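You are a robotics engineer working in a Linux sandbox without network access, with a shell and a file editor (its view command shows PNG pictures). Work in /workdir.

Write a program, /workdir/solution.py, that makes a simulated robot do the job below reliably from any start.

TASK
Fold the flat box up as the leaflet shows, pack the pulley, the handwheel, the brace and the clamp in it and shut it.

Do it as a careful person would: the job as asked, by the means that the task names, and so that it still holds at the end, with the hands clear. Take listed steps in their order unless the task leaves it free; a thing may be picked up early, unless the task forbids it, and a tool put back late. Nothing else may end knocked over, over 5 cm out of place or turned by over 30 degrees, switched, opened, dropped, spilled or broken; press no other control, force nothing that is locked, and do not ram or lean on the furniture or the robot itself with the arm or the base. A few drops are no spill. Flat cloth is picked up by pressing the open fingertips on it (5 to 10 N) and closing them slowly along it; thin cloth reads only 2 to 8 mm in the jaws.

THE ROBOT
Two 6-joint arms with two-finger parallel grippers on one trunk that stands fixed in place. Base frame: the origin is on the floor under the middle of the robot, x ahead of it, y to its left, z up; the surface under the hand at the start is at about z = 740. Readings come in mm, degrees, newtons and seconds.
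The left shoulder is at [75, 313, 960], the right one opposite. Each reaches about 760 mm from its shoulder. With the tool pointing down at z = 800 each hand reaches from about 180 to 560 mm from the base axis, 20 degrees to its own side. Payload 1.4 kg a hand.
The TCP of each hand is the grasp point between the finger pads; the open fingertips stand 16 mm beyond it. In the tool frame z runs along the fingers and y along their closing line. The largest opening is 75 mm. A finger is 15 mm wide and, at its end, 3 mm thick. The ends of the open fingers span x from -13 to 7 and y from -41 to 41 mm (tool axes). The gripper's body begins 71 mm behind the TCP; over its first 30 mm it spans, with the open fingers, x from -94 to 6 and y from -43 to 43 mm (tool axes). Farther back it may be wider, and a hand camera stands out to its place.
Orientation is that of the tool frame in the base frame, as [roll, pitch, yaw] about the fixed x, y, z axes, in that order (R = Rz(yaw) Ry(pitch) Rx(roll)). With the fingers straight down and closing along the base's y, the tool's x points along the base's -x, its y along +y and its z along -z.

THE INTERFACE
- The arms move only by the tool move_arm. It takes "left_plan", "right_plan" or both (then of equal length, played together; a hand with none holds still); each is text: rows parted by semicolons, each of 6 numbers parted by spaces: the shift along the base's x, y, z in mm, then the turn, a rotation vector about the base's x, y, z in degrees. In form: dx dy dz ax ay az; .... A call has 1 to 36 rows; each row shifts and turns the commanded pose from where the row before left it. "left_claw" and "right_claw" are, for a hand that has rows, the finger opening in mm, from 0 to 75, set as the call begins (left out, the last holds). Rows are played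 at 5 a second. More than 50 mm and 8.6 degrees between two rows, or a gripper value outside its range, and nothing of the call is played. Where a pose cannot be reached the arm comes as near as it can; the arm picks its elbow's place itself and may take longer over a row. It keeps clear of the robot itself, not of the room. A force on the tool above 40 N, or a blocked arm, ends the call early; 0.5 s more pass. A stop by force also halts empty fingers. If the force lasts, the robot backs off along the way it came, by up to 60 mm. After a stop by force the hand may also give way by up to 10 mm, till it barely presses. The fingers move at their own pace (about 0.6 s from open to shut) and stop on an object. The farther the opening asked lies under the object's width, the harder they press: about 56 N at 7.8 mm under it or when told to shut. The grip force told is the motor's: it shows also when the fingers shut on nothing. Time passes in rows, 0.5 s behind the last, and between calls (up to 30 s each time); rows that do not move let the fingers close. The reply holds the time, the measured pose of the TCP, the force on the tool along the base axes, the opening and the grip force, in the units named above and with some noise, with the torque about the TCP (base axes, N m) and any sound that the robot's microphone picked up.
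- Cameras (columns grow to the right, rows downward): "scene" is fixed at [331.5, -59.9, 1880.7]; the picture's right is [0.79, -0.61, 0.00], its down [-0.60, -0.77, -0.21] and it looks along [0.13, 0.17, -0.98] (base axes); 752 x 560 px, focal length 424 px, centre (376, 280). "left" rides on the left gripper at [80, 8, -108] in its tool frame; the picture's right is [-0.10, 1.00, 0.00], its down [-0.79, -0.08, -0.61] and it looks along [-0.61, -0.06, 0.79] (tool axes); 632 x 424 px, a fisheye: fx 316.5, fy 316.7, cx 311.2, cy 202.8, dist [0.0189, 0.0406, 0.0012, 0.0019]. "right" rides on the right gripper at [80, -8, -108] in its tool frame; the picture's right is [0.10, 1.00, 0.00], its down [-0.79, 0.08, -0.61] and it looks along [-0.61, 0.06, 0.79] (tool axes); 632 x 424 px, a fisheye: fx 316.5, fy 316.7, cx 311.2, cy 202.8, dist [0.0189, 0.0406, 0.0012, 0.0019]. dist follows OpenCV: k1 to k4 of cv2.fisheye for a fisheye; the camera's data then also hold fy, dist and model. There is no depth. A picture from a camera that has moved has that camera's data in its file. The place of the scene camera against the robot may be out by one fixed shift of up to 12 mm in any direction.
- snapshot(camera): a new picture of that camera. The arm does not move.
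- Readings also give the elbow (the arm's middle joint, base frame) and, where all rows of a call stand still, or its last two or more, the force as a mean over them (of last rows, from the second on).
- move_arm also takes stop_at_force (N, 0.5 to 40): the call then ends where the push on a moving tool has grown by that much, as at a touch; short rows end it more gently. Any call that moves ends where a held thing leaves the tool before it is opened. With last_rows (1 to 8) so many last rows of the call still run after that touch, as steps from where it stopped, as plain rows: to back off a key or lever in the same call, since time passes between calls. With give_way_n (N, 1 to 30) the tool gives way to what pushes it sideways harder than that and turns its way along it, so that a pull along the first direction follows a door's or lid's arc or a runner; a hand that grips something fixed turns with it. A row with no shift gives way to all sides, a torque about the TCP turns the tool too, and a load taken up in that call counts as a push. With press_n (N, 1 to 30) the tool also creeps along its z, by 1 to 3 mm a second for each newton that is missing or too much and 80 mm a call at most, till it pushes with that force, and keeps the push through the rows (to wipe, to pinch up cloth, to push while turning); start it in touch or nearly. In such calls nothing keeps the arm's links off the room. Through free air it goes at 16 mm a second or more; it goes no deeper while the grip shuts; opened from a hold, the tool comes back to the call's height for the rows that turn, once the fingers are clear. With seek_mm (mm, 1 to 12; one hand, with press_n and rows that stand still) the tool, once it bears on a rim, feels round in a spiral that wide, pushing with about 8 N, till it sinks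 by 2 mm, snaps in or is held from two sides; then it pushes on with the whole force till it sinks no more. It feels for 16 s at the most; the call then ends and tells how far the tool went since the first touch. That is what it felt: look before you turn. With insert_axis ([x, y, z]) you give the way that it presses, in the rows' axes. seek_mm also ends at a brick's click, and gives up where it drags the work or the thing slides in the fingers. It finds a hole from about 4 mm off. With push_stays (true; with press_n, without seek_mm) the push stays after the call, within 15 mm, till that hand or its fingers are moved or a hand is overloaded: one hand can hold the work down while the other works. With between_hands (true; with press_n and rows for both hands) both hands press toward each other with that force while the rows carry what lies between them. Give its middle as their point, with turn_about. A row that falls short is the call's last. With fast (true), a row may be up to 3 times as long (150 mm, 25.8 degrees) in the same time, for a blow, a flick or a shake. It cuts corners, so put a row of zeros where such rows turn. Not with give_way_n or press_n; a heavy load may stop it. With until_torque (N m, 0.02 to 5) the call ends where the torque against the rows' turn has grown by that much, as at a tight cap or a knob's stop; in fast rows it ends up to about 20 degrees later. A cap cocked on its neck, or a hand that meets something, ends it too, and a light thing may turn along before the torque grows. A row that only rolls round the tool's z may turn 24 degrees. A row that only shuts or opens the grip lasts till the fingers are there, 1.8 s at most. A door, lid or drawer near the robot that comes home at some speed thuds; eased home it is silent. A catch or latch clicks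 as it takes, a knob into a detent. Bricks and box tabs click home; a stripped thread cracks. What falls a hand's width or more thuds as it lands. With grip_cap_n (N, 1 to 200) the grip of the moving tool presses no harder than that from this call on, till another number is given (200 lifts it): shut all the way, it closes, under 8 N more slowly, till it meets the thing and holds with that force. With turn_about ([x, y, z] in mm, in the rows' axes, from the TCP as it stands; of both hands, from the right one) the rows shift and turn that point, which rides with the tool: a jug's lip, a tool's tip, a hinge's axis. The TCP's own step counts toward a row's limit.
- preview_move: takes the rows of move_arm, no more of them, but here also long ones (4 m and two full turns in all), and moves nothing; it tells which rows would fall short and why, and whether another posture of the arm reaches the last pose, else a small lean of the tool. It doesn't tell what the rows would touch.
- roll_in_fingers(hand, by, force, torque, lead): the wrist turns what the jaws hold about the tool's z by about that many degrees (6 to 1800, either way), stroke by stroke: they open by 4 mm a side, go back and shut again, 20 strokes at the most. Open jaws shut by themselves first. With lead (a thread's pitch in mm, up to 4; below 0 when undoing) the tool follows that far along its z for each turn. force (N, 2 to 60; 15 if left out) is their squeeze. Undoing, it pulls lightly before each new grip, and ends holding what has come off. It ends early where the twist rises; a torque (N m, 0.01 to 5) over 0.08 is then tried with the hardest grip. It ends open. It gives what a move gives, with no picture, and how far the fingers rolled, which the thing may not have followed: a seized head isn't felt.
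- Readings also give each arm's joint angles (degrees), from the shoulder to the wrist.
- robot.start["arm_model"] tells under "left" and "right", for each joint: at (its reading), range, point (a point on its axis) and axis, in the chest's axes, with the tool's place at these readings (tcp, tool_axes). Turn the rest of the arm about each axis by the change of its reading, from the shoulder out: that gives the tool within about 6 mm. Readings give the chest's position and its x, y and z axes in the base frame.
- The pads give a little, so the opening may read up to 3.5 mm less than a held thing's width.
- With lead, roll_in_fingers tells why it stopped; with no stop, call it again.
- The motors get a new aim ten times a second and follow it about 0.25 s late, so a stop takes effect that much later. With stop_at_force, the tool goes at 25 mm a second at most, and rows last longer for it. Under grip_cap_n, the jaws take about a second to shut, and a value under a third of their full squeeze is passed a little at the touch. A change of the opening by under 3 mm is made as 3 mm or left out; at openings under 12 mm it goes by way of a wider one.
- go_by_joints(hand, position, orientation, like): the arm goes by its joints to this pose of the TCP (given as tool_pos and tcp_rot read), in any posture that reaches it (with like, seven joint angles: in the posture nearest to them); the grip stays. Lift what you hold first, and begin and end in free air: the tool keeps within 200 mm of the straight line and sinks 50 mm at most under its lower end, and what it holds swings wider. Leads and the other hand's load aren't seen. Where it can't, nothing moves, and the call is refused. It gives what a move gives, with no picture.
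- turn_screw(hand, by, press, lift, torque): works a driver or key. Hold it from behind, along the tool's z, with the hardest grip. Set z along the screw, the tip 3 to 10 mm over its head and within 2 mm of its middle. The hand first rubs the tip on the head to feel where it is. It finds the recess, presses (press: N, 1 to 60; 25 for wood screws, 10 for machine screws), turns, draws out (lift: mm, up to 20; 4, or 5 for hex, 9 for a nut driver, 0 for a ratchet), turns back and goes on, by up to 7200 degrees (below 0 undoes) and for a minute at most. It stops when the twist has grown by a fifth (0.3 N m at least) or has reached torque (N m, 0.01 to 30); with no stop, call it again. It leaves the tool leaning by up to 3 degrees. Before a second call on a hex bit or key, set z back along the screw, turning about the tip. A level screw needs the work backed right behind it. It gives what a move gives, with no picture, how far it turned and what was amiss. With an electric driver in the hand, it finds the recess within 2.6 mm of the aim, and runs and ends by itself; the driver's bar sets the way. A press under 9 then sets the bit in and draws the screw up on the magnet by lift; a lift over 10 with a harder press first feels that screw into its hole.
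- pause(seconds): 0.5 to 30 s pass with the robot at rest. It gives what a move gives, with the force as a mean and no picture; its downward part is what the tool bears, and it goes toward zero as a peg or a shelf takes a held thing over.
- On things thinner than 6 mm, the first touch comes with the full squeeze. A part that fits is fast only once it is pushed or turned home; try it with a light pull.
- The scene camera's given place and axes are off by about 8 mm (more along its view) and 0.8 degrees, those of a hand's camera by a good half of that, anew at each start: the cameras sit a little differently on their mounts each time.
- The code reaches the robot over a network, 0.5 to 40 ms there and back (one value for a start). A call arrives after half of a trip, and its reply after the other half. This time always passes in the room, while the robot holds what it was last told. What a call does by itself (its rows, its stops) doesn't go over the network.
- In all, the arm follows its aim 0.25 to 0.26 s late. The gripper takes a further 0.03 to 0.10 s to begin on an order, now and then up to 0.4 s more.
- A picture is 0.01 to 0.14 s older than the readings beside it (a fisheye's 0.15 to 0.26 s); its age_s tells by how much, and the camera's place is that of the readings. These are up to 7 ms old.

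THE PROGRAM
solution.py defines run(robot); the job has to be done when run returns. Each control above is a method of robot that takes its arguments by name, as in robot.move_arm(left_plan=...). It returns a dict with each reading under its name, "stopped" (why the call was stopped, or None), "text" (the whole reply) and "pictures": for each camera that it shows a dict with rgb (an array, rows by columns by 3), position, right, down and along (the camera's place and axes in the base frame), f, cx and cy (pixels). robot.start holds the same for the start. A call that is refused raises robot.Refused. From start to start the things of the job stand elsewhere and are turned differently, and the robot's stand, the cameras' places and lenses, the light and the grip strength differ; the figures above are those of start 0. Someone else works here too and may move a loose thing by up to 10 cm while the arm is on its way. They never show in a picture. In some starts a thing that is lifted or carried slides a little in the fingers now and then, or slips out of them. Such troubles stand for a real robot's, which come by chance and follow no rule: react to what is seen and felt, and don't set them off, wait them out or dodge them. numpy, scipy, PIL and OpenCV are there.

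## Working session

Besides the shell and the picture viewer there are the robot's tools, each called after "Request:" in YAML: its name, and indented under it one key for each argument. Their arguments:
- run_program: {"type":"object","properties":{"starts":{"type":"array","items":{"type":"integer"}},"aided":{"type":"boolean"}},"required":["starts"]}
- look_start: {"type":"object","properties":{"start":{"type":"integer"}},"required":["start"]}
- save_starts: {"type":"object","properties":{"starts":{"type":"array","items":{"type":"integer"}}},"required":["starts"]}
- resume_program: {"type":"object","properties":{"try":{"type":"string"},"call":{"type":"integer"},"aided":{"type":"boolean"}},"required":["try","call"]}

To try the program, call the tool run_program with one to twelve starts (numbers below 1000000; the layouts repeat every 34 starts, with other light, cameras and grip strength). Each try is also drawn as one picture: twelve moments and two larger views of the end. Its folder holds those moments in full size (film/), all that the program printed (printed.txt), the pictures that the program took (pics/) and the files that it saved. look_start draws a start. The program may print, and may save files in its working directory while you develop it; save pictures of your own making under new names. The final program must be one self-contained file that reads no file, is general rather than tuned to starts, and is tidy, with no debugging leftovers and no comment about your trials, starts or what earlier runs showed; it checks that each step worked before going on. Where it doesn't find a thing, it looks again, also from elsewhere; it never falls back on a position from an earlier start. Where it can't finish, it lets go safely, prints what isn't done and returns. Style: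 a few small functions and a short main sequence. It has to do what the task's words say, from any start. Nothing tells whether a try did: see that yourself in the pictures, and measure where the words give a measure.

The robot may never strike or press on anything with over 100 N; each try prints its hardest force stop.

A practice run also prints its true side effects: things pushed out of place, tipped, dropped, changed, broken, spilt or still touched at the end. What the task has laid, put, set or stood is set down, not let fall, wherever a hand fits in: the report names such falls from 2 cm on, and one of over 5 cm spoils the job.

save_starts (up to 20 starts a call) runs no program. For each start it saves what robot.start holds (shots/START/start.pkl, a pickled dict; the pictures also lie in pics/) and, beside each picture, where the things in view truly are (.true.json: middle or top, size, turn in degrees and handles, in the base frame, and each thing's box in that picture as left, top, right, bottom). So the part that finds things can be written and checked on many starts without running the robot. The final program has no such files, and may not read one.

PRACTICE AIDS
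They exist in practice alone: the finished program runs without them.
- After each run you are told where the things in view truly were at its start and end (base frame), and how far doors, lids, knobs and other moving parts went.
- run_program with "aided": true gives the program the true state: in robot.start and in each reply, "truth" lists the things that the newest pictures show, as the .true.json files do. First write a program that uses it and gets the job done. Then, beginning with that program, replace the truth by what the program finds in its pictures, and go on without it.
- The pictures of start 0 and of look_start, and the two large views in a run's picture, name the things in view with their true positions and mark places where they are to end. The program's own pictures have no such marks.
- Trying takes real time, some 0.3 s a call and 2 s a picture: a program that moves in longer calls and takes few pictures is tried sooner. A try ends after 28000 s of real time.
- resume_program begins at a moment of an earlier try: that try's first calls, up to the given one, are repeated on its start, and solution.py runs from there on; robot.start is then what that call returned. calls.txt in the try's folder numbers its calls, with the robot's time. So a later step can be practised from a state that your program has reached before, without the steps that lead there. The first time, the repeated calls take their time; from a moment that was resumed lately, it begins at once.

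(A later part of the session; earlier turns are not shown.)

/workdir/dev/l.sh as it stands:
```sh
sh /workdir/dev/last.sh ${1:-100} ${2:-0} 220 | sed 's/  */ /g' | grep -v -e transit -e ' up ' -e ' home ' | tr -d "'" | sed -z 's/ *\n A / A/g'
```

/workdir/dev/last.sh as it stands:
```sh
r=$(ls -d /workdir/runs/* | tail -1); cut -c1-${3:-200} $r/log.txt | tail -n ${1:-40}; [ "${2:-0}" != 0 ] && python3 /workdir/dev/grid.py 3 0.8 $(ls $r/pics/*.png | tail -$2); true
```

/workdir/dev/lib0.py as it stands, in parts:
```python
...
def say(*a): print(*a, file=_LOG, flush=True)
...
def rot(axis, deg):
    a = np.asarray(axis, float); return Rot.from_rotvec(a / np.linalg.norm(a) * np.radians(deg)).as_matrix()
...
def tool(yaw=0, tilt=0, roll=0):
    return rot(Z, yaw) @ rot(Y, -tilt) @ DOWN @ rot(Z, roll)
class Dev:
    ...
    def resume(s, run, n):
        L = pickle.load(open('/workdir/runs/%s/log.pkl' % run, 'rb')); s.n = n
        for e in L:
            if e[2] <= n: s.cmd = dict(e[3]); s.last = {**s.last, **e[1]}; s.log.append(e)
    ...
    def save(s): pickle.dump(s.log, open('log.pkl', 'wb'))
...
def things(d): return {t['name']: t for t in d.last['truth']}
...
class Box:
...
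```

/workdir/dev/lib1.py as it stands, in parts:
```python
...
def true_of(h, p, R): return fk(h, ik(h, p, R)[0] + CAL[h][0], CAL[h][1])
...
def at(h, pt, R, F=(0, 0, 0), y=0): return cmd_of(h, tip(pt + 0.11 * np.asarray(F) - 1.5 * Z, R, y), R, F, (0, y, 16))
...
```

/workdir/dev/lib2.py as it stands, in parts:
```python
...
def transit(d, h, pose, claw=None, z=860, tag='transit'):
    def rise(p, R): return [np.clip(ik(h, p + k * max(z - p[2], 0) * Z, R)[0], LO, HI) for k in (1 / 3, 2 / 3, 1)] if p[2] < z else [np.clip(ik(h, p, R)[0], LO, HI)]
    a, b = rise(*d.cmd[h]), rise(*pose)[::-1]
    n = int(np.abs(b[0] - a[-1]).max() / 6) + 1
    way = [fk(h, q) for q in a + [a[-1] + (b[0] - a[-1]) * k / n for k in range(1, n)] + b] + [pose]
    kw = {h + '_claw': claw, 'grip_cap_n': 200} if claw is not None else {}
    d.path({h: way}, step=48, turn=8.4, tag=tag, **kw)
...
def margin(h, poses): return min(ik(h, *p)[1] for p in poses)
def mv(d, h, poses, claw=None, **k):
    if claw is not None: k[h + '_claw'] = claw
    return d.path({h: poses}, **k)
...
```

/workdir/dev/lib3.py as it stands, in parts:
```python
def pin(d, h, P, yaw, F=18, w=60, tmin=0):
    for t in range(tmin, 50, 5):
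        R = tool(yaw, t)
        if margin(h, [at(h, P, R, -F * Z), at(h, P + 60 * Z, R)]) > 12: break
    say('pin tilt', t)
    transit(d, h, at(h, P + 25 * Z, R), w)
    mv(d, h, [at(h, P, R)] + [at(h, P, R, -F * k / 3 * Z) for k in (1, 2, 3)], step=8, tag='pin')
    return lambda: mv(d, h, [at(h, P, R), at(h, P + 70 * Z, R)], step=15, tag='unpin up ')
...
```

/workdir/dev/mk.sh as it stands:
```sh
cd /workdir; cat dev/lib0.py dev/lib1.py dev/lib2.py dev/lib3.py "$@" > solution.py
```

```bash
cd /workdir; sh dev/l.sh 200 | cut -c1-170
```

```text
left lid wing margin 7 lean 0 90
11 pinch A -22 w 61 F -4 -16 g9 0.2 
 lift -25/59/13/19/10 -27/58/9/24/20 -27/57/12/24/29 -21/64/0/22/8 -21/68/0/15/8
 close -20/57/13/22/9 -17/51/13/20/12 -16/47/16/21/14 -10/39/7/17/15
 lift -11/38/4/19/28 -16/36/7/15/39 -21/36/7/17/48 -22/36/7/16/56 -21/43/0/11/24 -17/69/0/18/21
 close -16/44/0/22/19 -19/36/8/20/20 -20/36/8/20/21
31 unpin A -21 w 42 F -2 1 g0 21.0 
32 grip A -2 w 12 F -1 1 g0 21.0 
33 grip A 4 w 0 F -0 0 g42 21.0 
34 turn A -38 w 0 F -1 -4 g41 21.0 
36 open A -43 w 23 F -2 -9 g0 21.0 
37 flat A -56 w 24 F 1 -17 g2 8.7 
38 free A -18 w 24 F 1 2 g0 18.1 
 box [ 368. -123.] 173.0 tilt 0
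right lid wing margin 15 lean 0 -90
43 pinch A -23 w 63 F -5 -17 g12 1.2 
 lift -26/58/8/9/7 -26/57/12/24/17 -26/56/15/27/26 -25/64/0/15/7 -24/69/1/0/7
 close -23/57/9/12/7 -23/57/8/22/10
 lift -20/53/14/23/26 -18/48/5/22/43 -15/40/7/17/50 -16/37/6/17/54 -15/44/0/13/25 -14/69/0/16/25
 close -14/47/0/16/25 -13/35/16/22/26 -14/35/7/28/27
63 A -5 w 28 F 3 2 g0 29.4 stopped in row 6 (right hand): the held thing left the tool; the comma
65 A -11 w 69 F -0 -16 g0 29.4 stopped in row 6 (right hand): the force on the tool passed its limit 
 lift -14/35/6/22/40 -15/35/5/21/52 -5/28/0/-2/29 -15/36/0/25/29 -11/69/0/16/29
66 A -12 w 58 F -0 -17 g0 29.4 stopped in row 4 (right hand): the force on the tool passed its limit 
 close -12/58/0/17/29 -12/58/0/28/29 -12/58/0/28/29 -12/58/0/28/29 -12/58/0/29/29 -12/58/0/28/29 -12/58/0/29/29 -12/58/0/28/29 -12/58/0/28/29
 lift -13/58/0/29/29 -14/58/0/24/29 -15/57/0/21/29 -16/57/0/20/29 -14/64/0/17/29 -12/69/0/28/29
 close -13/41/0/25/29 -11/39/7/29/34
87 unpin A 1 w 36 F -2 -10 g0 37.0 stopped in row 7 (right hand): the force on the tool passed its limit 
88 grip A -9 w 9 F 1 -0 g0 35.5 
89 grip A -5 w 0 F 1 1 g44 31.5 
90 turn A -33 w 0 F -2 -6 g44 8.1 
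92 open A -39 w 23 F -4 -14 g0 0.3 
93 flat A -36 w 24 F -2 -16 g0 0.3 stopped in row 12 (right hand): the force on the tool passed its limit
94 free A -19 w 24 F 0 3 g0 13.8 
 box [ 404. -113.] -177.0 tilt 0
lid flap margin 21 lean 0 90
99 pinch A -28 w 68 F -1 -23 g12 0.5 
 lift -30/67/7/26/11 -30/66/11/26/22 -30/65/11/26/32 -28/72/0/22/10 -27/75/0/18/10
 close -27/67/10/22/10 -28/67/9/23/12
 lift -27/64/14/27/32 -24/56/4/26/53 -18/46/7/21/64 -17/37/6/17/62 -16/44/0/15/34 -16/75/0/18/34
 close -16/48/0/23/34 -16/24/3/24/55
116 unpin A -14 w 30 F 0 1 g0 34.1 
117 grip A -1 w 10 F -1 -0 g0 32.3 
118 grip A 4 w 0 F 1 -0 g43 32.0 
119 turn A -29 w 0 F -1 -2 g44 32.0 
121 open A -34 w 23 F -4 -11 g0 32.0 
122 flat A -41 w 24 F -3 -26 g0 6.2 
123 free A -16 w 24 F 1 1 g0 19.8 
 box [398. -68.] -177.0 tilt 0
left side margin 10 lean 30 -90
128 pinch A -12 w 60 F -4 -20 g10 0.6 
 lift -13/57/14/23/7 -15/57/12/24/15 -15/56/9/24/21 -10/64/0/20/4 -9/68/0/19/4
 close -8/57/13/22/4 -4/50/15/21/6 -1/46/19/21/7
 lift -2/46/4/25/20 -3/46/3/22/32 -2/43/23/22/41 -4/43/3/26/50 -2/50/0/18/20 2/68/0/18/18
 close 1/44/11/23/16 -1/44/7/22/20
 lift -2/44/6/24/31 -3/44/7/24/43 -5/43/4/22/54 -4/41/3/23/63 -3/48/0/20/29 -0/68/0/17/29
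 close 1/40/8/23/30 -2/40/6/20/34 -2/40/6/21/34
156 A 4 w 35 F 1 -5 g5 58.8 stopped in row 6 (right hand): the held thing left the tool; the comma
 lift -3/39/3/24/46 4/35/5/5/59 -6/43/3/23/37 -5/67/0/18/28
 close -4/42/3/24/28 -5/40/3/24/31
163 A 2 w 35 F -1 -6 g13 57.2 stopped in row 4 (right hand): the held thing left the tool; the comma
164 unpin A -27 w 41 F 1 1 g0 27.1 
165 grip A -7 w 9 F -9 -0 g5 26.8 
166 grip A -3 w 0 F 1 -0 g6 23.6 stopped in row 1 (right hand): the held thing left the tool; the comma
167 turn A -34 w 0 F -1 -2 g6 15.1 
170 free A 3 w 30 F -10 1 g0 23.6 
 box [332. -83.] -170.0 tilt 0
right side margin 10 lean -10 90
175 pinch A -15 w 57 F 0 1 g0 0.7 
178 pinch A -12 w 56 F -1 -0 g0 0.7 
181 pinch A -13 w 59 F -0 -2 g0 0.7 
184 pinch A -12 w 60 F -0 1 g0 0.7 
187 pinch A -13 w 59 F 1 1 g0 0.7 
190 A -18 w 71 F -1 -3 g0 0.8 stopped in row 3 (right hand): the force on the tool passed its limit 
191 A -18 w 64 F 1 -9 g0 0.9 stopped in row 2 (right hand): the force on the tool passed its limit 
192 A -17 w 62 F -0 -8 g0 0.9 stopped in row 2 (right hand): the force on the tool passed its limit 
193 A -12 w 69 F 0 -8 g0 1.0 stopped in row 2 (right hand): the force on the tool passed its limit 
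194 A -12 w 75 F -1 -6 g0 1.0 stopped in row 2 (right hand): the force on the tool passed its limit 
 lift -18/71/0/3/1 -18/64/0/9/1 -17/62/0/8/1 -12/69/0/8/1 -12/75/0/6/1
195 A -12 w 67 F -2 -7 g0 1.4 stopped in row 3 (right hand): the force on the tool passed its limit 
196 A -12 w 67 F -3 -8 g0 1.4 stopped in row 2 (right hand): the force on the tool passed its limit 
197 A -12 w 67 F -1 -7 g0 1.4 stopped in row 2 (right hand): the force on the tool passed its limit 
198 A -12 w 67 F -2 -8 g0 1.4 stopped in row 2 (right hand): the force on the tool passed its limit 
199 A -12 w 67 F -2 -9 g0 1.4 stopped in row 2 (right hand): the force on the tool passed its limit 
200 A -12 w 67 F -2 -7 g0 1.4 stopped in row 2 (right hand): the force on the tool passed its limit 
201 A -12 w 67 F -2 -10 g0 1.4 stopped in row 2 (right hand): the force on the tool passed its limit 
202 A -12 w 67 F -1 -8 g0 1.4 stopped in row 2 (right hand): the force on the tool passed its limit 
203 A -12 w 67 F -2 -7 g0 1.4 stopped in row 2 (right hand): the force on the tool passed its limit 
 close -12/67/0/7/1 -12/67/0/8/1 -12/67/0/7/1 -12/67/0/8/1 -12/67/0/9/1 -12/67/0/7/1 -12/67/0/10/1 -12/67/0/8/1 -12/67/0/7/1
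204 A -13 w 67 F -1 -11 g0 1.5 stopped in row 2 (right hand): the force on the tool passed its limit 
205 A -14 w 75 F 1 -4 g0 1.4 stopped in row 2 (right hand): the force on the tool passed its limit 
206 A -15 w 75 F -3 -6 g0 1.4 stopped in row 2 (right hand): the force on the tool passed its limit 
 lift -13/67/0/11/2 -14/75/0/4/1 -15/75/0/6/1
208 A -11 w 55 F -1 -7 g7 1.3 stopped in row 2 (right hand): the force on the tool passed its limit 
209 A -10 w 54 F -1 -7 g2 1.0 stopped in row 2 (right hand): the force on the tool passed its limit 
210 A -10 w 54 F -3 -9 g2 0.7 stopped in row 2 (right hand): the force on the tool passed its limit 
 close -12/59/0/6/1 -11/55/7/7/1 -10/54/2/7/1 -10/54/2/9/1
211 A -10 w 54 F 1 -8 g2 1.0 stopped in row 2 (right hand): the force on the tool passed its limit 
212 A -7 w 62 F -1 -8 g0 1.3 stopped in row 2 (right hand): the force on the tool passed its limit 
213 A -7 w 75 F -1 -5 g0 1.3 stopped in row 2 (right hand): the force on the tool passed its limit 
 lift -10/54/2/8/1 -7/62/0/8/1 -7/75/0/5/1
214 A -6 w 68 F -3 -5 g0 1.3 stopped in row 3 (right hand): the force on the tool passed its limit 
215 A -6 w 68 F -2 -6 g0 1.3 stopped in row 2 (right hand): the force on the tool passed its limit 
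216 A -6 w 68 F -1 -7 g0 1.3 stopped in row 2 (right hand): the force on the tool passed its limit 
217 A -7 w 68 F -3 -8 g0 1.3 stopped in row 3 (right hand): the force on the tool passed its limit 
218 A -7 w 68 F -3 -7 g0 1.3 stopped in row 3 (right hand): the force on the tool passed its limit 
219 A -7 w 68 F -2 -8 g0 1.3 stopped in row 3 (right hand): the force on the tool passed its limit 
220 A -6 w 68 F -0 -7 g0 1.3 stopped in row 3 (right hand): the force on the tool passed its limit 
221 A -7 w 68 F -1 -9 g0 1.3 stopped in row 3 (right hand): the force on the tool passed its limit 
222 A -7 w 68 F -2 -10 g0 1.3 stopped in row 3 (right hand): the force on the tool passed its limit 
 close -6/68/0/5/1 -6/68/0/6/1 -6/68/0/7/1 -7/68/0/8/1 -7/68/0/7/1 -7/68/0/8/1 -6/68/0/7/1 -7/68/0/9/1 -7/68/0/10/1
223 A -6 w 68 F -1 -7 g0 1.3 stopped in row 3 (right hand): the force on the tool passed its limit 
 lift -6/68/0/7/1 -14/74/0/26/1 -13/74/0/27/1
226 A -12 w 66 F 0 -4 g0 1.2 stopped in row 3 (right hand): the force on the tool passed its limit 
 close -12/66/0/4/1 -13/65/0/27/1 -13/65/0/26/1 -13/65/0/27/1 -13/65/0/29/1 -13/65/0/31/1 -13/65/0/30/1 -14/65/0/30/1 -14/65/0/29/1
239 unpin A -34 w 70 F 2 0 g0 1.2 
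240 grip A -15 w 42 F 1 1 g0 1.2 
241 grip A 6 w 0 F 0 -1 g42 1.2 
242 turn A -39 w 0 F -3 -3 g42 1.2 
245 free A 2 w 30 F -1 1 g0 1.2 
 box [359. -64.] -173.0 tilt 0
```

```bash
cd /workdir; cat > dev/e15.py <<'E'
def sweep(d, hx, hy, ang, L, name, beta, P, h='right', w=40):
    B = Box(d); u = rot(Z, ang) @ B.R[:, 0]; H = B(hx, hy, 0); v = np.cross(Z, u); yaw = B.yaw + ang
    def pose(x, z, fx=0, fz=0): return at(h, H + x * u + (z + 1.5) * Z, R, fx * u + fz * Z, y=s * w / 2)
    opts = []
    for lean in (0, -10, 10, -20, 20):
        for k in (90, -90):
            R = rot(v, beta) @ rot(u, lean) @ tool(yaw + k); s = np.sign(R[:, 1] @ u)
            m = margin(h, [pose(L + 8, 0), pose(L + 8, 25), pose(L, 0, -P)])
            opts.append((min(m, 3) - abs(lean) / 30 - R[1, 0], m, lean, k, R, s))
    _, m, lean, k, R, s = max(opts, key=lambda o: o[0]); out = [name, 'b', beta, 'P', P, 'm', round(m), lean, k]
    def go(poses, **k):
        mv(d, h, poses, **k); p, Q = true_of(h, *d.pose(h)); t = p + Q @ [0, s * w / 2, 16] - H
        out.append('(%.0f,%.0f)%.0f' % (t @ u, t[2], things(d).get('flat box ' + name, {}).get('now', -9)) + ('!' if d.last['stopped'] or 'reach' in d.last['text'] else ''))
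    transit(d, h, pose(L + 7, 25), w)
    go([pose(L + 7, 4), pose(L + 7, -3)], step=7)
    go([pose(L, -3, -3), pose(L, -3, -9)], step=7)
    go([pose(L, -2, -P), pose(L, 0, -P)], step=4)
    for z in (4, 8, 12, 17, 23): go([pose(np.sqrt(L * L - z * z), z, -P, 1)], step=2)
    go([pose(10, 26, -3)], step=6)
    mv(d, h, [pose(L - 10, 26), pose(L, 60)], step=10); say(*out, Box(d).c[:2], round(Box(d).yaw))
def run(robot):
    d = Dev(robot); d.resume('024_start5', 8); d.B = B = Box(d); Dev.show = lambda *a: None
    un = pin(d, 'left', B(0, -60, 3), B.yaw + 110, 22, tmin=20)
    sweep(d, -96.5, 60, 180, 48.2, 'left side', 6, 9)
    sweep(d, 96.5, 60, 0, 48.2, 'right side', 15, 9); un()
    un = pin(d, 'left', B(20, 145, 3), B.yaw + 105, 22, tmin=30)
    sweep(d, -93.5, 255, 180, 38.3, 'left lid wing', 10, 7)
    sweep(d, 0, 290, 90, 39.2, 'lid flap', 25, 7); un()
    un = pin(d, 'left', B(-30, 145, 3), B.yaw + 100, 22, tmin=30)
    sweep(d, 93.5, 255, 0, 38.3, 'right lid wing', 10, 7); un()
    d.save()
E
sh dev/mk.sh dev/e15.py
```

```text
(no output)
```

Request:
resume_program:
  try: "024_start5"
  call: 8
  aided: true

```text
start 5: the program ran to its end; ended at 157 s after 67 calls; force stops 1, the hardest at 40 N; side effects: none; picture: runs/045_start5/film.png
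truly, at the start (base frame, mm): flat box middle [483.0, -30.0, 741.0], turned 174.0 degrees; pulley middle [395.0, 237.0, 753.0], turned 27.0 degrees; flat box inside top [483.0, -31.0, 743.0], turned 174.0 degrees; handwheel middle [465.0, 272.0, 753.0], turned 37.0 degrees; brace middle [360.0, 306.0, 753.0], turned 19.0 degrees; clamp middle [429.0, 342.0, 753.0], turned 52.0 degrees; order tray middle [412.0, 289.0, 745.0], turned 27.0 degrees; flat box right side middle [363.0, -16.0, 741.0], turned to 0.0 degrees (shut 90.0, open 0.0); flat box right back ear middle [351.0, -123.0, 741.0], turned to 0.0 degrees (shut 90.0, open 0.0); flat box right front ear middle [375.0, 93.0, 741.0], turned to -0.0 degrees (shut 90.0, open 0.0); flat box right lid wing middle [349.0, -230.0, 741.0], turned to 0.0 degrees (shut 90.0, open 0.0); flat box inner wall middle [501.0, 132.0, 741.0], turned to 0.0 degrees (shut 90.0, open 0.0); flat box back wall middle [471.0, -137.0, 741.0], turned to -0.0 degrees (shut 90.0, open 0.0); flat box wall top middle [498.0, 105.0, 741.0], turned to -0.0 degrees (shut 90.0, open 0.0); flat box front wall middle [495.0, 78.0, 741.0], turned to -0.0 degrees (shut 90.0, open 0.0); flat box lid middle [459.0, -240.0, 741.0], turned to 0.0 degrees (shut 90.0, open 0.0)
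truly, at the end (base frame, mm): flat box middle [368.0, -266.0, 741.0], turned 171.0 degrees; pulley middle [395.0, 237.0, 753.0], turned 27.0 degrees; handwheel middle [465.0, 272.0, 753.0], turned 37.0 degrees; brace middle [360.0, 306.0, 753.0], turned 19.0 degrees; clamp middle [429.0, 342.0, 753.0], turned 52.0 degrees; flat box right lid wing middle [225.0, -460.0, 742.0], turned to 0.1 degrees (shut 90.0, open 0.0); flat box left side middle [487.0, -285.0, 742.0], turned to 0.3 degrees (shut 90.0, open 0.0); flat box front wall middle [385.0, -159.0, 742.0], turned to 0.0 degrees (shut 90.0, open 0.0); flat box lid middle [335.0, -474.0, 742.0], turned to -0.0 degrees (shut 90.0, open 0.0); flat box back wall middle [351.0, -373.0, 742.0], turned to 0.0 degrees (shut 90.0, open 0.0); flat box wall top middle [389.0, -132.0, 742.0], turned to 0.0 degrees (shut 90.0, open 0.0); flat box lid flap middle [319.0, -572.0, 742.0], turned to -0.1 degrees (shut 90.0, open 0.0); flat box left front ear middle [504.0, -176.0, 742.0], turned to 0.1 degrees (shut 90.0, open 0.0); flat box right back ear middle [232.0, -353.0, 742.0], turned to 0.4 degrees (shut 90.0, open 0.0); flat box right side middle [249.0, -247.0, 742.0], turned to 0.5 degrees (shut 90.0, open 0.0); flat box left back ear middle [470.0, -391.0, 742.0], turned to 0.3 degrees (shut 90.0, open 0.0)
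truly, parts that move: flat box right side turns from 90 (shut) to 0 (open) degrees: 0 at the start, 0 to 0.5 on the way, 0.5 at the end; flat box right back ear turns from 90 (shut) to 0 (open) degrees: 0 at the start, 0 to 0.4 on the way, 0.4 at the end; flat box right front ear turns from 90 (shut) to 0 (open) degrees: -0 at the start, -0 to 0.2 on the way, 0.2 at the end; flat box right lid wing turns from 90 (shut) to 0 (open) degrees: 0 at the start, 0 to 0.1 on the way, 0.1 at the end; flat box inner wall turns from 90 (shut) to 0 (open) degrees: 0 at the start, 0 to 0 on the way, 0 at the end; flat box back wall turns from 90 (shut) to 0 (open) degrees: -0 at the start, -0.2 to 0.1 on the way, 0 at the end; flat box wall top turns from 90 (shut) to 0 (open) degrees: -0 at the start, -0 to -0 on the way, 0 at the end; flat box front wall turns from 90 (shut) to 0 (open) degrees: -0 at the start, -0 to 0.2 on the way, 0 at the end
```

```bash
cd /workdir; sh dev/l.sh 200
```

```text
pin tilt 20
left side b 6 P 9 m 7 0 90 (56,-2)0 (44,-2)0 (44,-2)0 (43,1)3 (42,5)8 (42,9)12 (17,16)0 (17,19)0 (28,27)0 [ 393.6 -127.2] 173
right side b 15 P 9 m 31 0 -90 (-210,120)0! (-210,120)0! (-210,120)0! (-210,119)0 (-209,122)0 (-210,127)0 (-211,132)0 (-213,138)0 (-217,136)0! [ 394. -127.2] 173
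pin tilt 40
left lid wing b 10 P 7 m 16 0 90 (27,-0)-0 (9,-2)-0 (10,-0)-0 (3,2)-0 (-15,4)0 (-17,6)0 (-18,12)0 (-22,17)0 (-23,18)0 [ 387.1 -130.1] 169
lid flap b 25 P 7 m 33 0 90 (52,-1)0 (47,-1)0 (48,-1)0 (38,1)0 (37,1)-0 (37,4)-0 (36,8)-0 (34,14)-0 (32,11)-0 [ 388.8 -127. ] 170
pin tilt 45
right lid wing b 10 P 7 m 2 20 -90 (64,88)0! (63,86)0! (8,8)0 (7,13)0 (6,17)0 (5,21)0 (4,26)0 (-0,32)0 (-3,30)0 [ 368. -265.8] 171
```

```bash
cd /workdir; ls; ls dev; ls runs | tail -5; wc -l dev/lib*.py; cat dev/mk.sh dev/l.sh
```

```text
dev
log.txt
pics
runs
shots
solution.py
start0
view
V.pkl
V2.pkl
armfit.py
armfit2.py
bundle.py
common.py
e1.py
e10.py
e11.py
e12.py
e13.py
e14.py
e15.py
e2.py
e3.py
e4.py
e5.py
e6.py
e7.py
e8.py
e9.py
fit0.py
grid.py
kin.py
l.sh
last.sh
lib0.py
lib1.py
lib2.py
lib3.py
mk.sh
montage.py
old_crease.py
old_crease3.py
old_sweep.py
prim.py
t.py
top.py
041_start5
042_start5
043_start5
044_start5
045_start5
   88 dev/lib0.py
   24 dev/lib1.py
   29 dev/lib2.py
   73 dev/lib3.py
  214 total
cd /workdir; cat dev/lib0.py dev/lib1.py dev/lib2.py dev/lib3.py "$@" > solution.py
sh /workdir/dev/last.sh ${1:-100} ${2:-0} 220 | sed 's/  */ /g' | grep -v -e transit -e ' up ' -e ' home ' | tr -d "'" | sed -z 's/ *\n A / A/g'
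```

```bash
cd /workdir; cat dev/lib0.py dev/lib1.py dev/lib2.py
```

```text
import numpy as np, cv2, pickle, time
_LOG = open('log.txt', 'w') if __name__ != '__main__' else None
def say(*a): print(*a, file=_LOG, flush=True)
from scipy.spatial.transform import Rotation as Rot
np.set_printoptions(precision=1, suppress=True, linewidth=200)
HANDS = ('left', 'right')
def rot(axis, deg):
    a = np.asarray(axis, float); return Rot.from_rotvec(a / np.linalg.norm(a) * np.radians(deg)).as_matrix()
def rpy(v): return Rot.from_euler('xyz', v, degrees=True).as_matrix()
def rvec(R): return np.degrees(Rot.from_matrix(R).as_rotvec())
X, Y, Z = np.eye(3)
DOWN = np.diag([-1., 1., -1.])
def tool(yaw=0, tilt=0, roll=0):
    return rot(Z, yaw) @ rot(Y, -tilt) @ DOWN @ rot(Z, roll)
class Dev:
    def __init__(s, robot):
        s.r = robot; s.last = robot.start; s.n = 0; s.log = []
        s.cmd = {h: s.pose(h) for h in HANDS} if 'left_tool_pos' in s.last else {}
    def pose(s, h): return np.array(s.last[h + '_tool_pos'], float), rpy(s.last[h + '_tcp_rot'])
    def note(s, rep, tag=''):
        s.last = {**s.last, **rep}; s.n += 1; s.log.append((tag, {k: v for k, v in rep.items() if k != 'pictures'}, s.n, dict(s.cmd)))
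    def resume(s, run, n):
        L = pickle.load(open('/workdir/runs/%s/log.pkl' % run, 'rb')); s.n = n
        for e in L:
            if e[2] <= n: s.cmd = dict(e[3]); s.last = {**s.last, **e[1]}; s.log.append(e)
    def show(s, h, tag=''):
        p, R = s.pose(h); c, C = s.cmd[h]
        say(s.n, tag, h[0], 'e', (p - c).round().astype(int), 'F', np.round(s.last[h + '_contact_force']).astype(int), 'w', s.last[h + '_gripper_width'], 'g', s.last[h + '_grip_force'], s.last['stopped'] or '', [l for l in s.last['text'].split('\n') if 'reach' in l or 'sound' in l or 'heard' in l] or '', angles(s) if 'truth' in s.last else '')
    def path(s, ways, step=40, turn=8, hold=0, tag='', **kw):
        """ways: hand -> list of (p,R)"""
        K = max(len(w) for w in ways.values())
        rows = {h: [] for h in ways}
        for k in range(K):
            seg = {}
            for h, w in ways.items():
                p, R = w[min(k, len(w) - 1)]; p0, R0 = s.cmd[h]
                p = p0 if p is None else np.asarray(p, float); R = R0 if R is None else R
                seg[h] = np.r_[p - p0, rvec(R @ R0.T)]; s.cmd[h] = (p, R)
            n = max(1, *[int(np.ceil(max(np.linalg.norm(d[:3]) / step, np.linalg.norm(d[3:]) / turn) - 1e-6)) for d in seg.values()])
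            for h in ways: rows[h] += [seg[h] / n] * n
        for h in ways: rows[h] += [np.zeros(6)] * hold
        N = len(rows[h])
        for i in range(0, N, 36):
            a = {h + '_plan': '; '.join(' '.join('%.3f' % v for v in r) for r in rows[h][i:i + 36]) for h in ways}
            rep = s.r.move_arm(**a, **kw); s.note(rep, tag)
            if rep['stopped'] or 'out of reach' in rep['text']:
                for h in ways: s.show(h, tag + ' STOP')
                for h in ways: s.cmd[h] = s.pose(h)
                return rep
        for h in ways: s.show(h, tag)
        return rep
    def go(s, h, p=None, R=None, claw=None, **kw):
        if claw is not None: kw[h + '_claw'] = claw
        return s.path({h: [(p, R)]}, **kw)
    def by(s, h, d, **kw): return s.go(h, s.cmd[h][0] + np.asarray(d, float), **kw)
    def snap(s, cam, tag=''):
        rep = s.r.snapshot(camera=cam); s.note(rep, 'snap ' + cam + ' ' + tag); return rep
    def save(s): pickle.dump(s.log, open('log.pkl', 'wb'))
def ik(h, p, R):
    """joint angles (6) and smallest margin to limits"""
    m = 1 if h == 'left' else -1
    W = np.asarray(p, float) - R @ [44, 0, 166.3] - [60, 300 * m, 960]
    a = np.arctan2(W[1], W[0]); L = rot(Z, -np.degrees(a)) @ R
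    z = L[:, 2]; s5 = np.arcsin(np.clip(z[1], -1, 1)); t = np.arctan2(z[0], -z[2])
    r = np.hypot(W[0], W[1]) - 20 - 74 * np.sin(t); zz = W[2] + 74 * np.cos(t)
    l1, l2 = 264., np.hypot(245, 60); D = np.hypot(r, zz)
    c = (D * D - l1 * l1 - l2 * l2) / (2 * l1 * l2)
    e = np.arccos(np.clip(c, -1, 1))
    q2 = np.arctan2(r, zz) - np.arctan2(l2 * np.sin(e), l1 + l2 * np.cos(e))
    q3 = e + np.arctan2(60, 245); q4 = np.pi - t - q2 - q3
    B = (rot(Y, -np.degrees(t)) @ rot(X, np.degrees(s5)) @ DOWN).T @ L
    q6 = np.arctan2(B[1, 0], B[0, 0])
    q = np.degrees([-m * a, q2, q3, q4, np.pi / 2 + m * s5, -m * q6])
    lo = np.array([-148, -88, 16, -88, 2, -118]); hi = np.array([173, 118, 175, 88, 178, 118])
    return q, min(np.min(q - lo), np.min(hi - q), (l1 + l2 - D) * (1 if c > 1 else 10))
def things(d): return {t['name']: t for t in d.last['truth']}
def angles(d): return {n[9:]: t['now'] for n, t in things(d).items() if 'now' in t and abs(t['now']) > 1.5}
class Box:
    def __init__(s, d):
        T = things(d); b = T['flat box']; s.c = np.array([*b['centre'][:2], 740.]); s.yaw = b['yaw']
        M = {'right side': (96.5, 0), 'left side': (-96.5, 0), 'front wall': (0, -84), 'back wall': (0, 84)}
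        P = [(complex(*v), complex(*T['flat box ' + n]['pivot'][:2])) for n, v in M.items() if 'flat box ' + n in T] + [(0, complex(*s.c[:2]))]
        if len(P) > 3:
            P = np.array(P); m = P.mean(0); e = np.sum((P[:, 1] - m[1]) * np.conj(P[:, 0] - m[0])); e /= abs(e); c = m[1] - e * m[0]
            s.yaw = np.degrees(np.angle(e)); s.c = np.array([c.real, c.imag, 740.])
        s.R = rot(Z, s.yaw)
    def __call__(s, x, y, z): return s.c + s.R @ [x, y, z]
def tip(p, R, y=0): return np.asarray(p, float) - R @ [0, y, 16]
CAL = {'left': (np.array([0, .4, 1.2, -1.9, .7, 2.3]), np.array([-1.8, -3.1, -.1, .4, -1.1, .4, -1.2, -.3])),
       'right': (np.array([.3, -.1, .2, -2.7, .4, 2.4]), np.array([-7.3, -2.7, -5.1, -.2, -.4, -.7, -3.5, -.2]))}
KJ = np.array([400, 400, 400, 18, 18, 18.]) / 1.2
def fk(h, q, e=np.zeros(8)):
    m = 1 if h == 'left' else -1
    R = Rot.from_rotvec(np.radians([e[3], e[4], 0])).as_matrix() @ rot(Z, -m * q[0]); p = np.array([60, 300. * m, 919]) + e[:3] + R @ [20, 0, 41]
    R = R @ rot(Y, q[1]); p = p + R @ [0, 0, 264 + e[5]]
    R = R @ rot(Y, q[2] - 90); p = p + R @ [245 + e[6], 0, 60]
    R = R @ rot(Y, q[3] - 90); p = p + R @ [0, 0, -74 - e[7]]
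    R = R @ rot(X, m * (q[4] - 90)) @ rot(Z, m * q[5]) @ DOWN
    return p + R @ [44, 0, 166.3], R
def true_of(h, p, R): return fk(h, ik(h, p, R)[0] + CAL[h][0], CAL[h][1])
def jac(h, q, pt=(0, 0, 16)):
    f = lambda q: (lambda p, R: p + R @ pt)(*fk(h, q))
    return np.array([(f(q + 0.01 * e) - f(q)) / np.radians(0.01) / 1e3 for e in np.eye(6)]).T
def cmd_of(h, p, R, F=(0, 0, 0), pt=(0, 0, 16)):
    c, C = np.array(p, float), R
    for _ in range(3):
        t, T = true_of(h, c, C); c, C = c + p - t, R @ T.T @ C
    q = ik(h, c, C)[0]
    return fk(h, q + np.degrees(jac(h, q, pt).T @ np.asarray(F, float) / KJ))
def at(h, pt, R, F=(0, 0, 0), y=0): return cmd_of(h, tip(pt + 0.11 * np.asarray(F) - 1.5 * Z, R, y), R, F, (0, y, 16))
def where(d, B, h):
    p, R = true_of(h, *d.pose(h)); return B.R.T @ (p + R @ [0, 0, 16] - B.c)
def show(s, h, tag=''):
    p, R = true_of(h, *s.pose(h)); B = s.B; t = B.R.T @ (p + R @ [0, 0, 16] - B.c)
    extra = [l.strip()[:150] for l in s.last['text'].split('\n') if 'reach' in l or 'sound' in l.lower() or 'heard' in l or 'click' in l]
    A = angles(s); ch = {k: v for k, v in A.items() if abs(v - s.A.get(k, 0)) > 1}; s.A.update(ch)
    say(s.n, tag, h[0], 'tip', t.round().astype(int), 'F', np.round(-B.R.T @ s.last[h + '_contact_force']).astype(int), 'w', s.last[h + '_gripper_width'], 'g', round(s.last[h + '_grip_force']), (s.last['stopped'] or '')[:80], extra or '', ch or '')
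Dev.show = show; Dev.A = {}
def look(d):
    d.snap('scene'); d.B = Box(d); say('   box', d.B.c[:2], round(d.B.yaw, 1), 'tilt', things(d)['flat box']['tilt']); return d.B
LO = np.array([-148, -88, 16, -88, 2, -118]) + 3; HI = np.array([173, 118, 175, 88, 178, 118]) - 3
def transit(d, h, pose, claw=None, z=860, tag='transit'):
    def rise(p, R): return [np.clip(ik(h, p + k * max(z - p[2], 0) * Z, R)[0], LO, HI) for k in (1 / 3, 2 / 3, 1)] if p[2] < z else [np.clip(ik(h, p, R)[0], LO, HI)]
    a, b = rise(*d.cmd[h]), rise(*pose)[::-1]
    n = int(np.abs(b[0] - a[-1]).max() / 6) + 1
    way = [fk(h, q) for q in a + [a[-1] + (b[0] - a[-1]) * k / n for k in range(1, n)] + b] + [pose]
    kw = {h + '_claw': claw, 'grip_cap_n': 200} if claw is not None else {}
    d.path({h: way}, step=48, turn=8.4, tag=tag, **kw)
def home(d, h):
    m = 1 if h == 'left' else -1
    transit(d, h, (np.array([250, 500. * m, 940]), tool(30 * m)), tag='home')
def margin(h, poses): return min(ik(h, *p)[1] for p in poses)
def mv(d, h, poses, claw=None, **k):
    if claw is not None: k[h + '_claw'] = claw
    return d.path({h: poses}, **k)
def drag(d, B, goal):
    R = tool(0); a = B(0, 40, 3); b = a + np.r_[goal - B.c[:2], 0]; e = (b - a) / np.linalg.norm(b - a)
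    transit(d, 'right', at('right', a + 15 * Z, R), 75)
    mv(d, 'right', [at('right', a, R), at('right', a, R, -9 * Z)], step=6, hold=1, tag='press')
    mv(d, 'right', [at('right', p, R, -9 * Z + 5 * e) for p in (a, (a + b) / 2, b)] + [at('right', b, R, -9 * Z)], step=12, hold=1, tag='drag')
    mv(d, 'right', [at('right', b, R), at('right', b + 40 * Z, R)], step=12, tag='lift')
```

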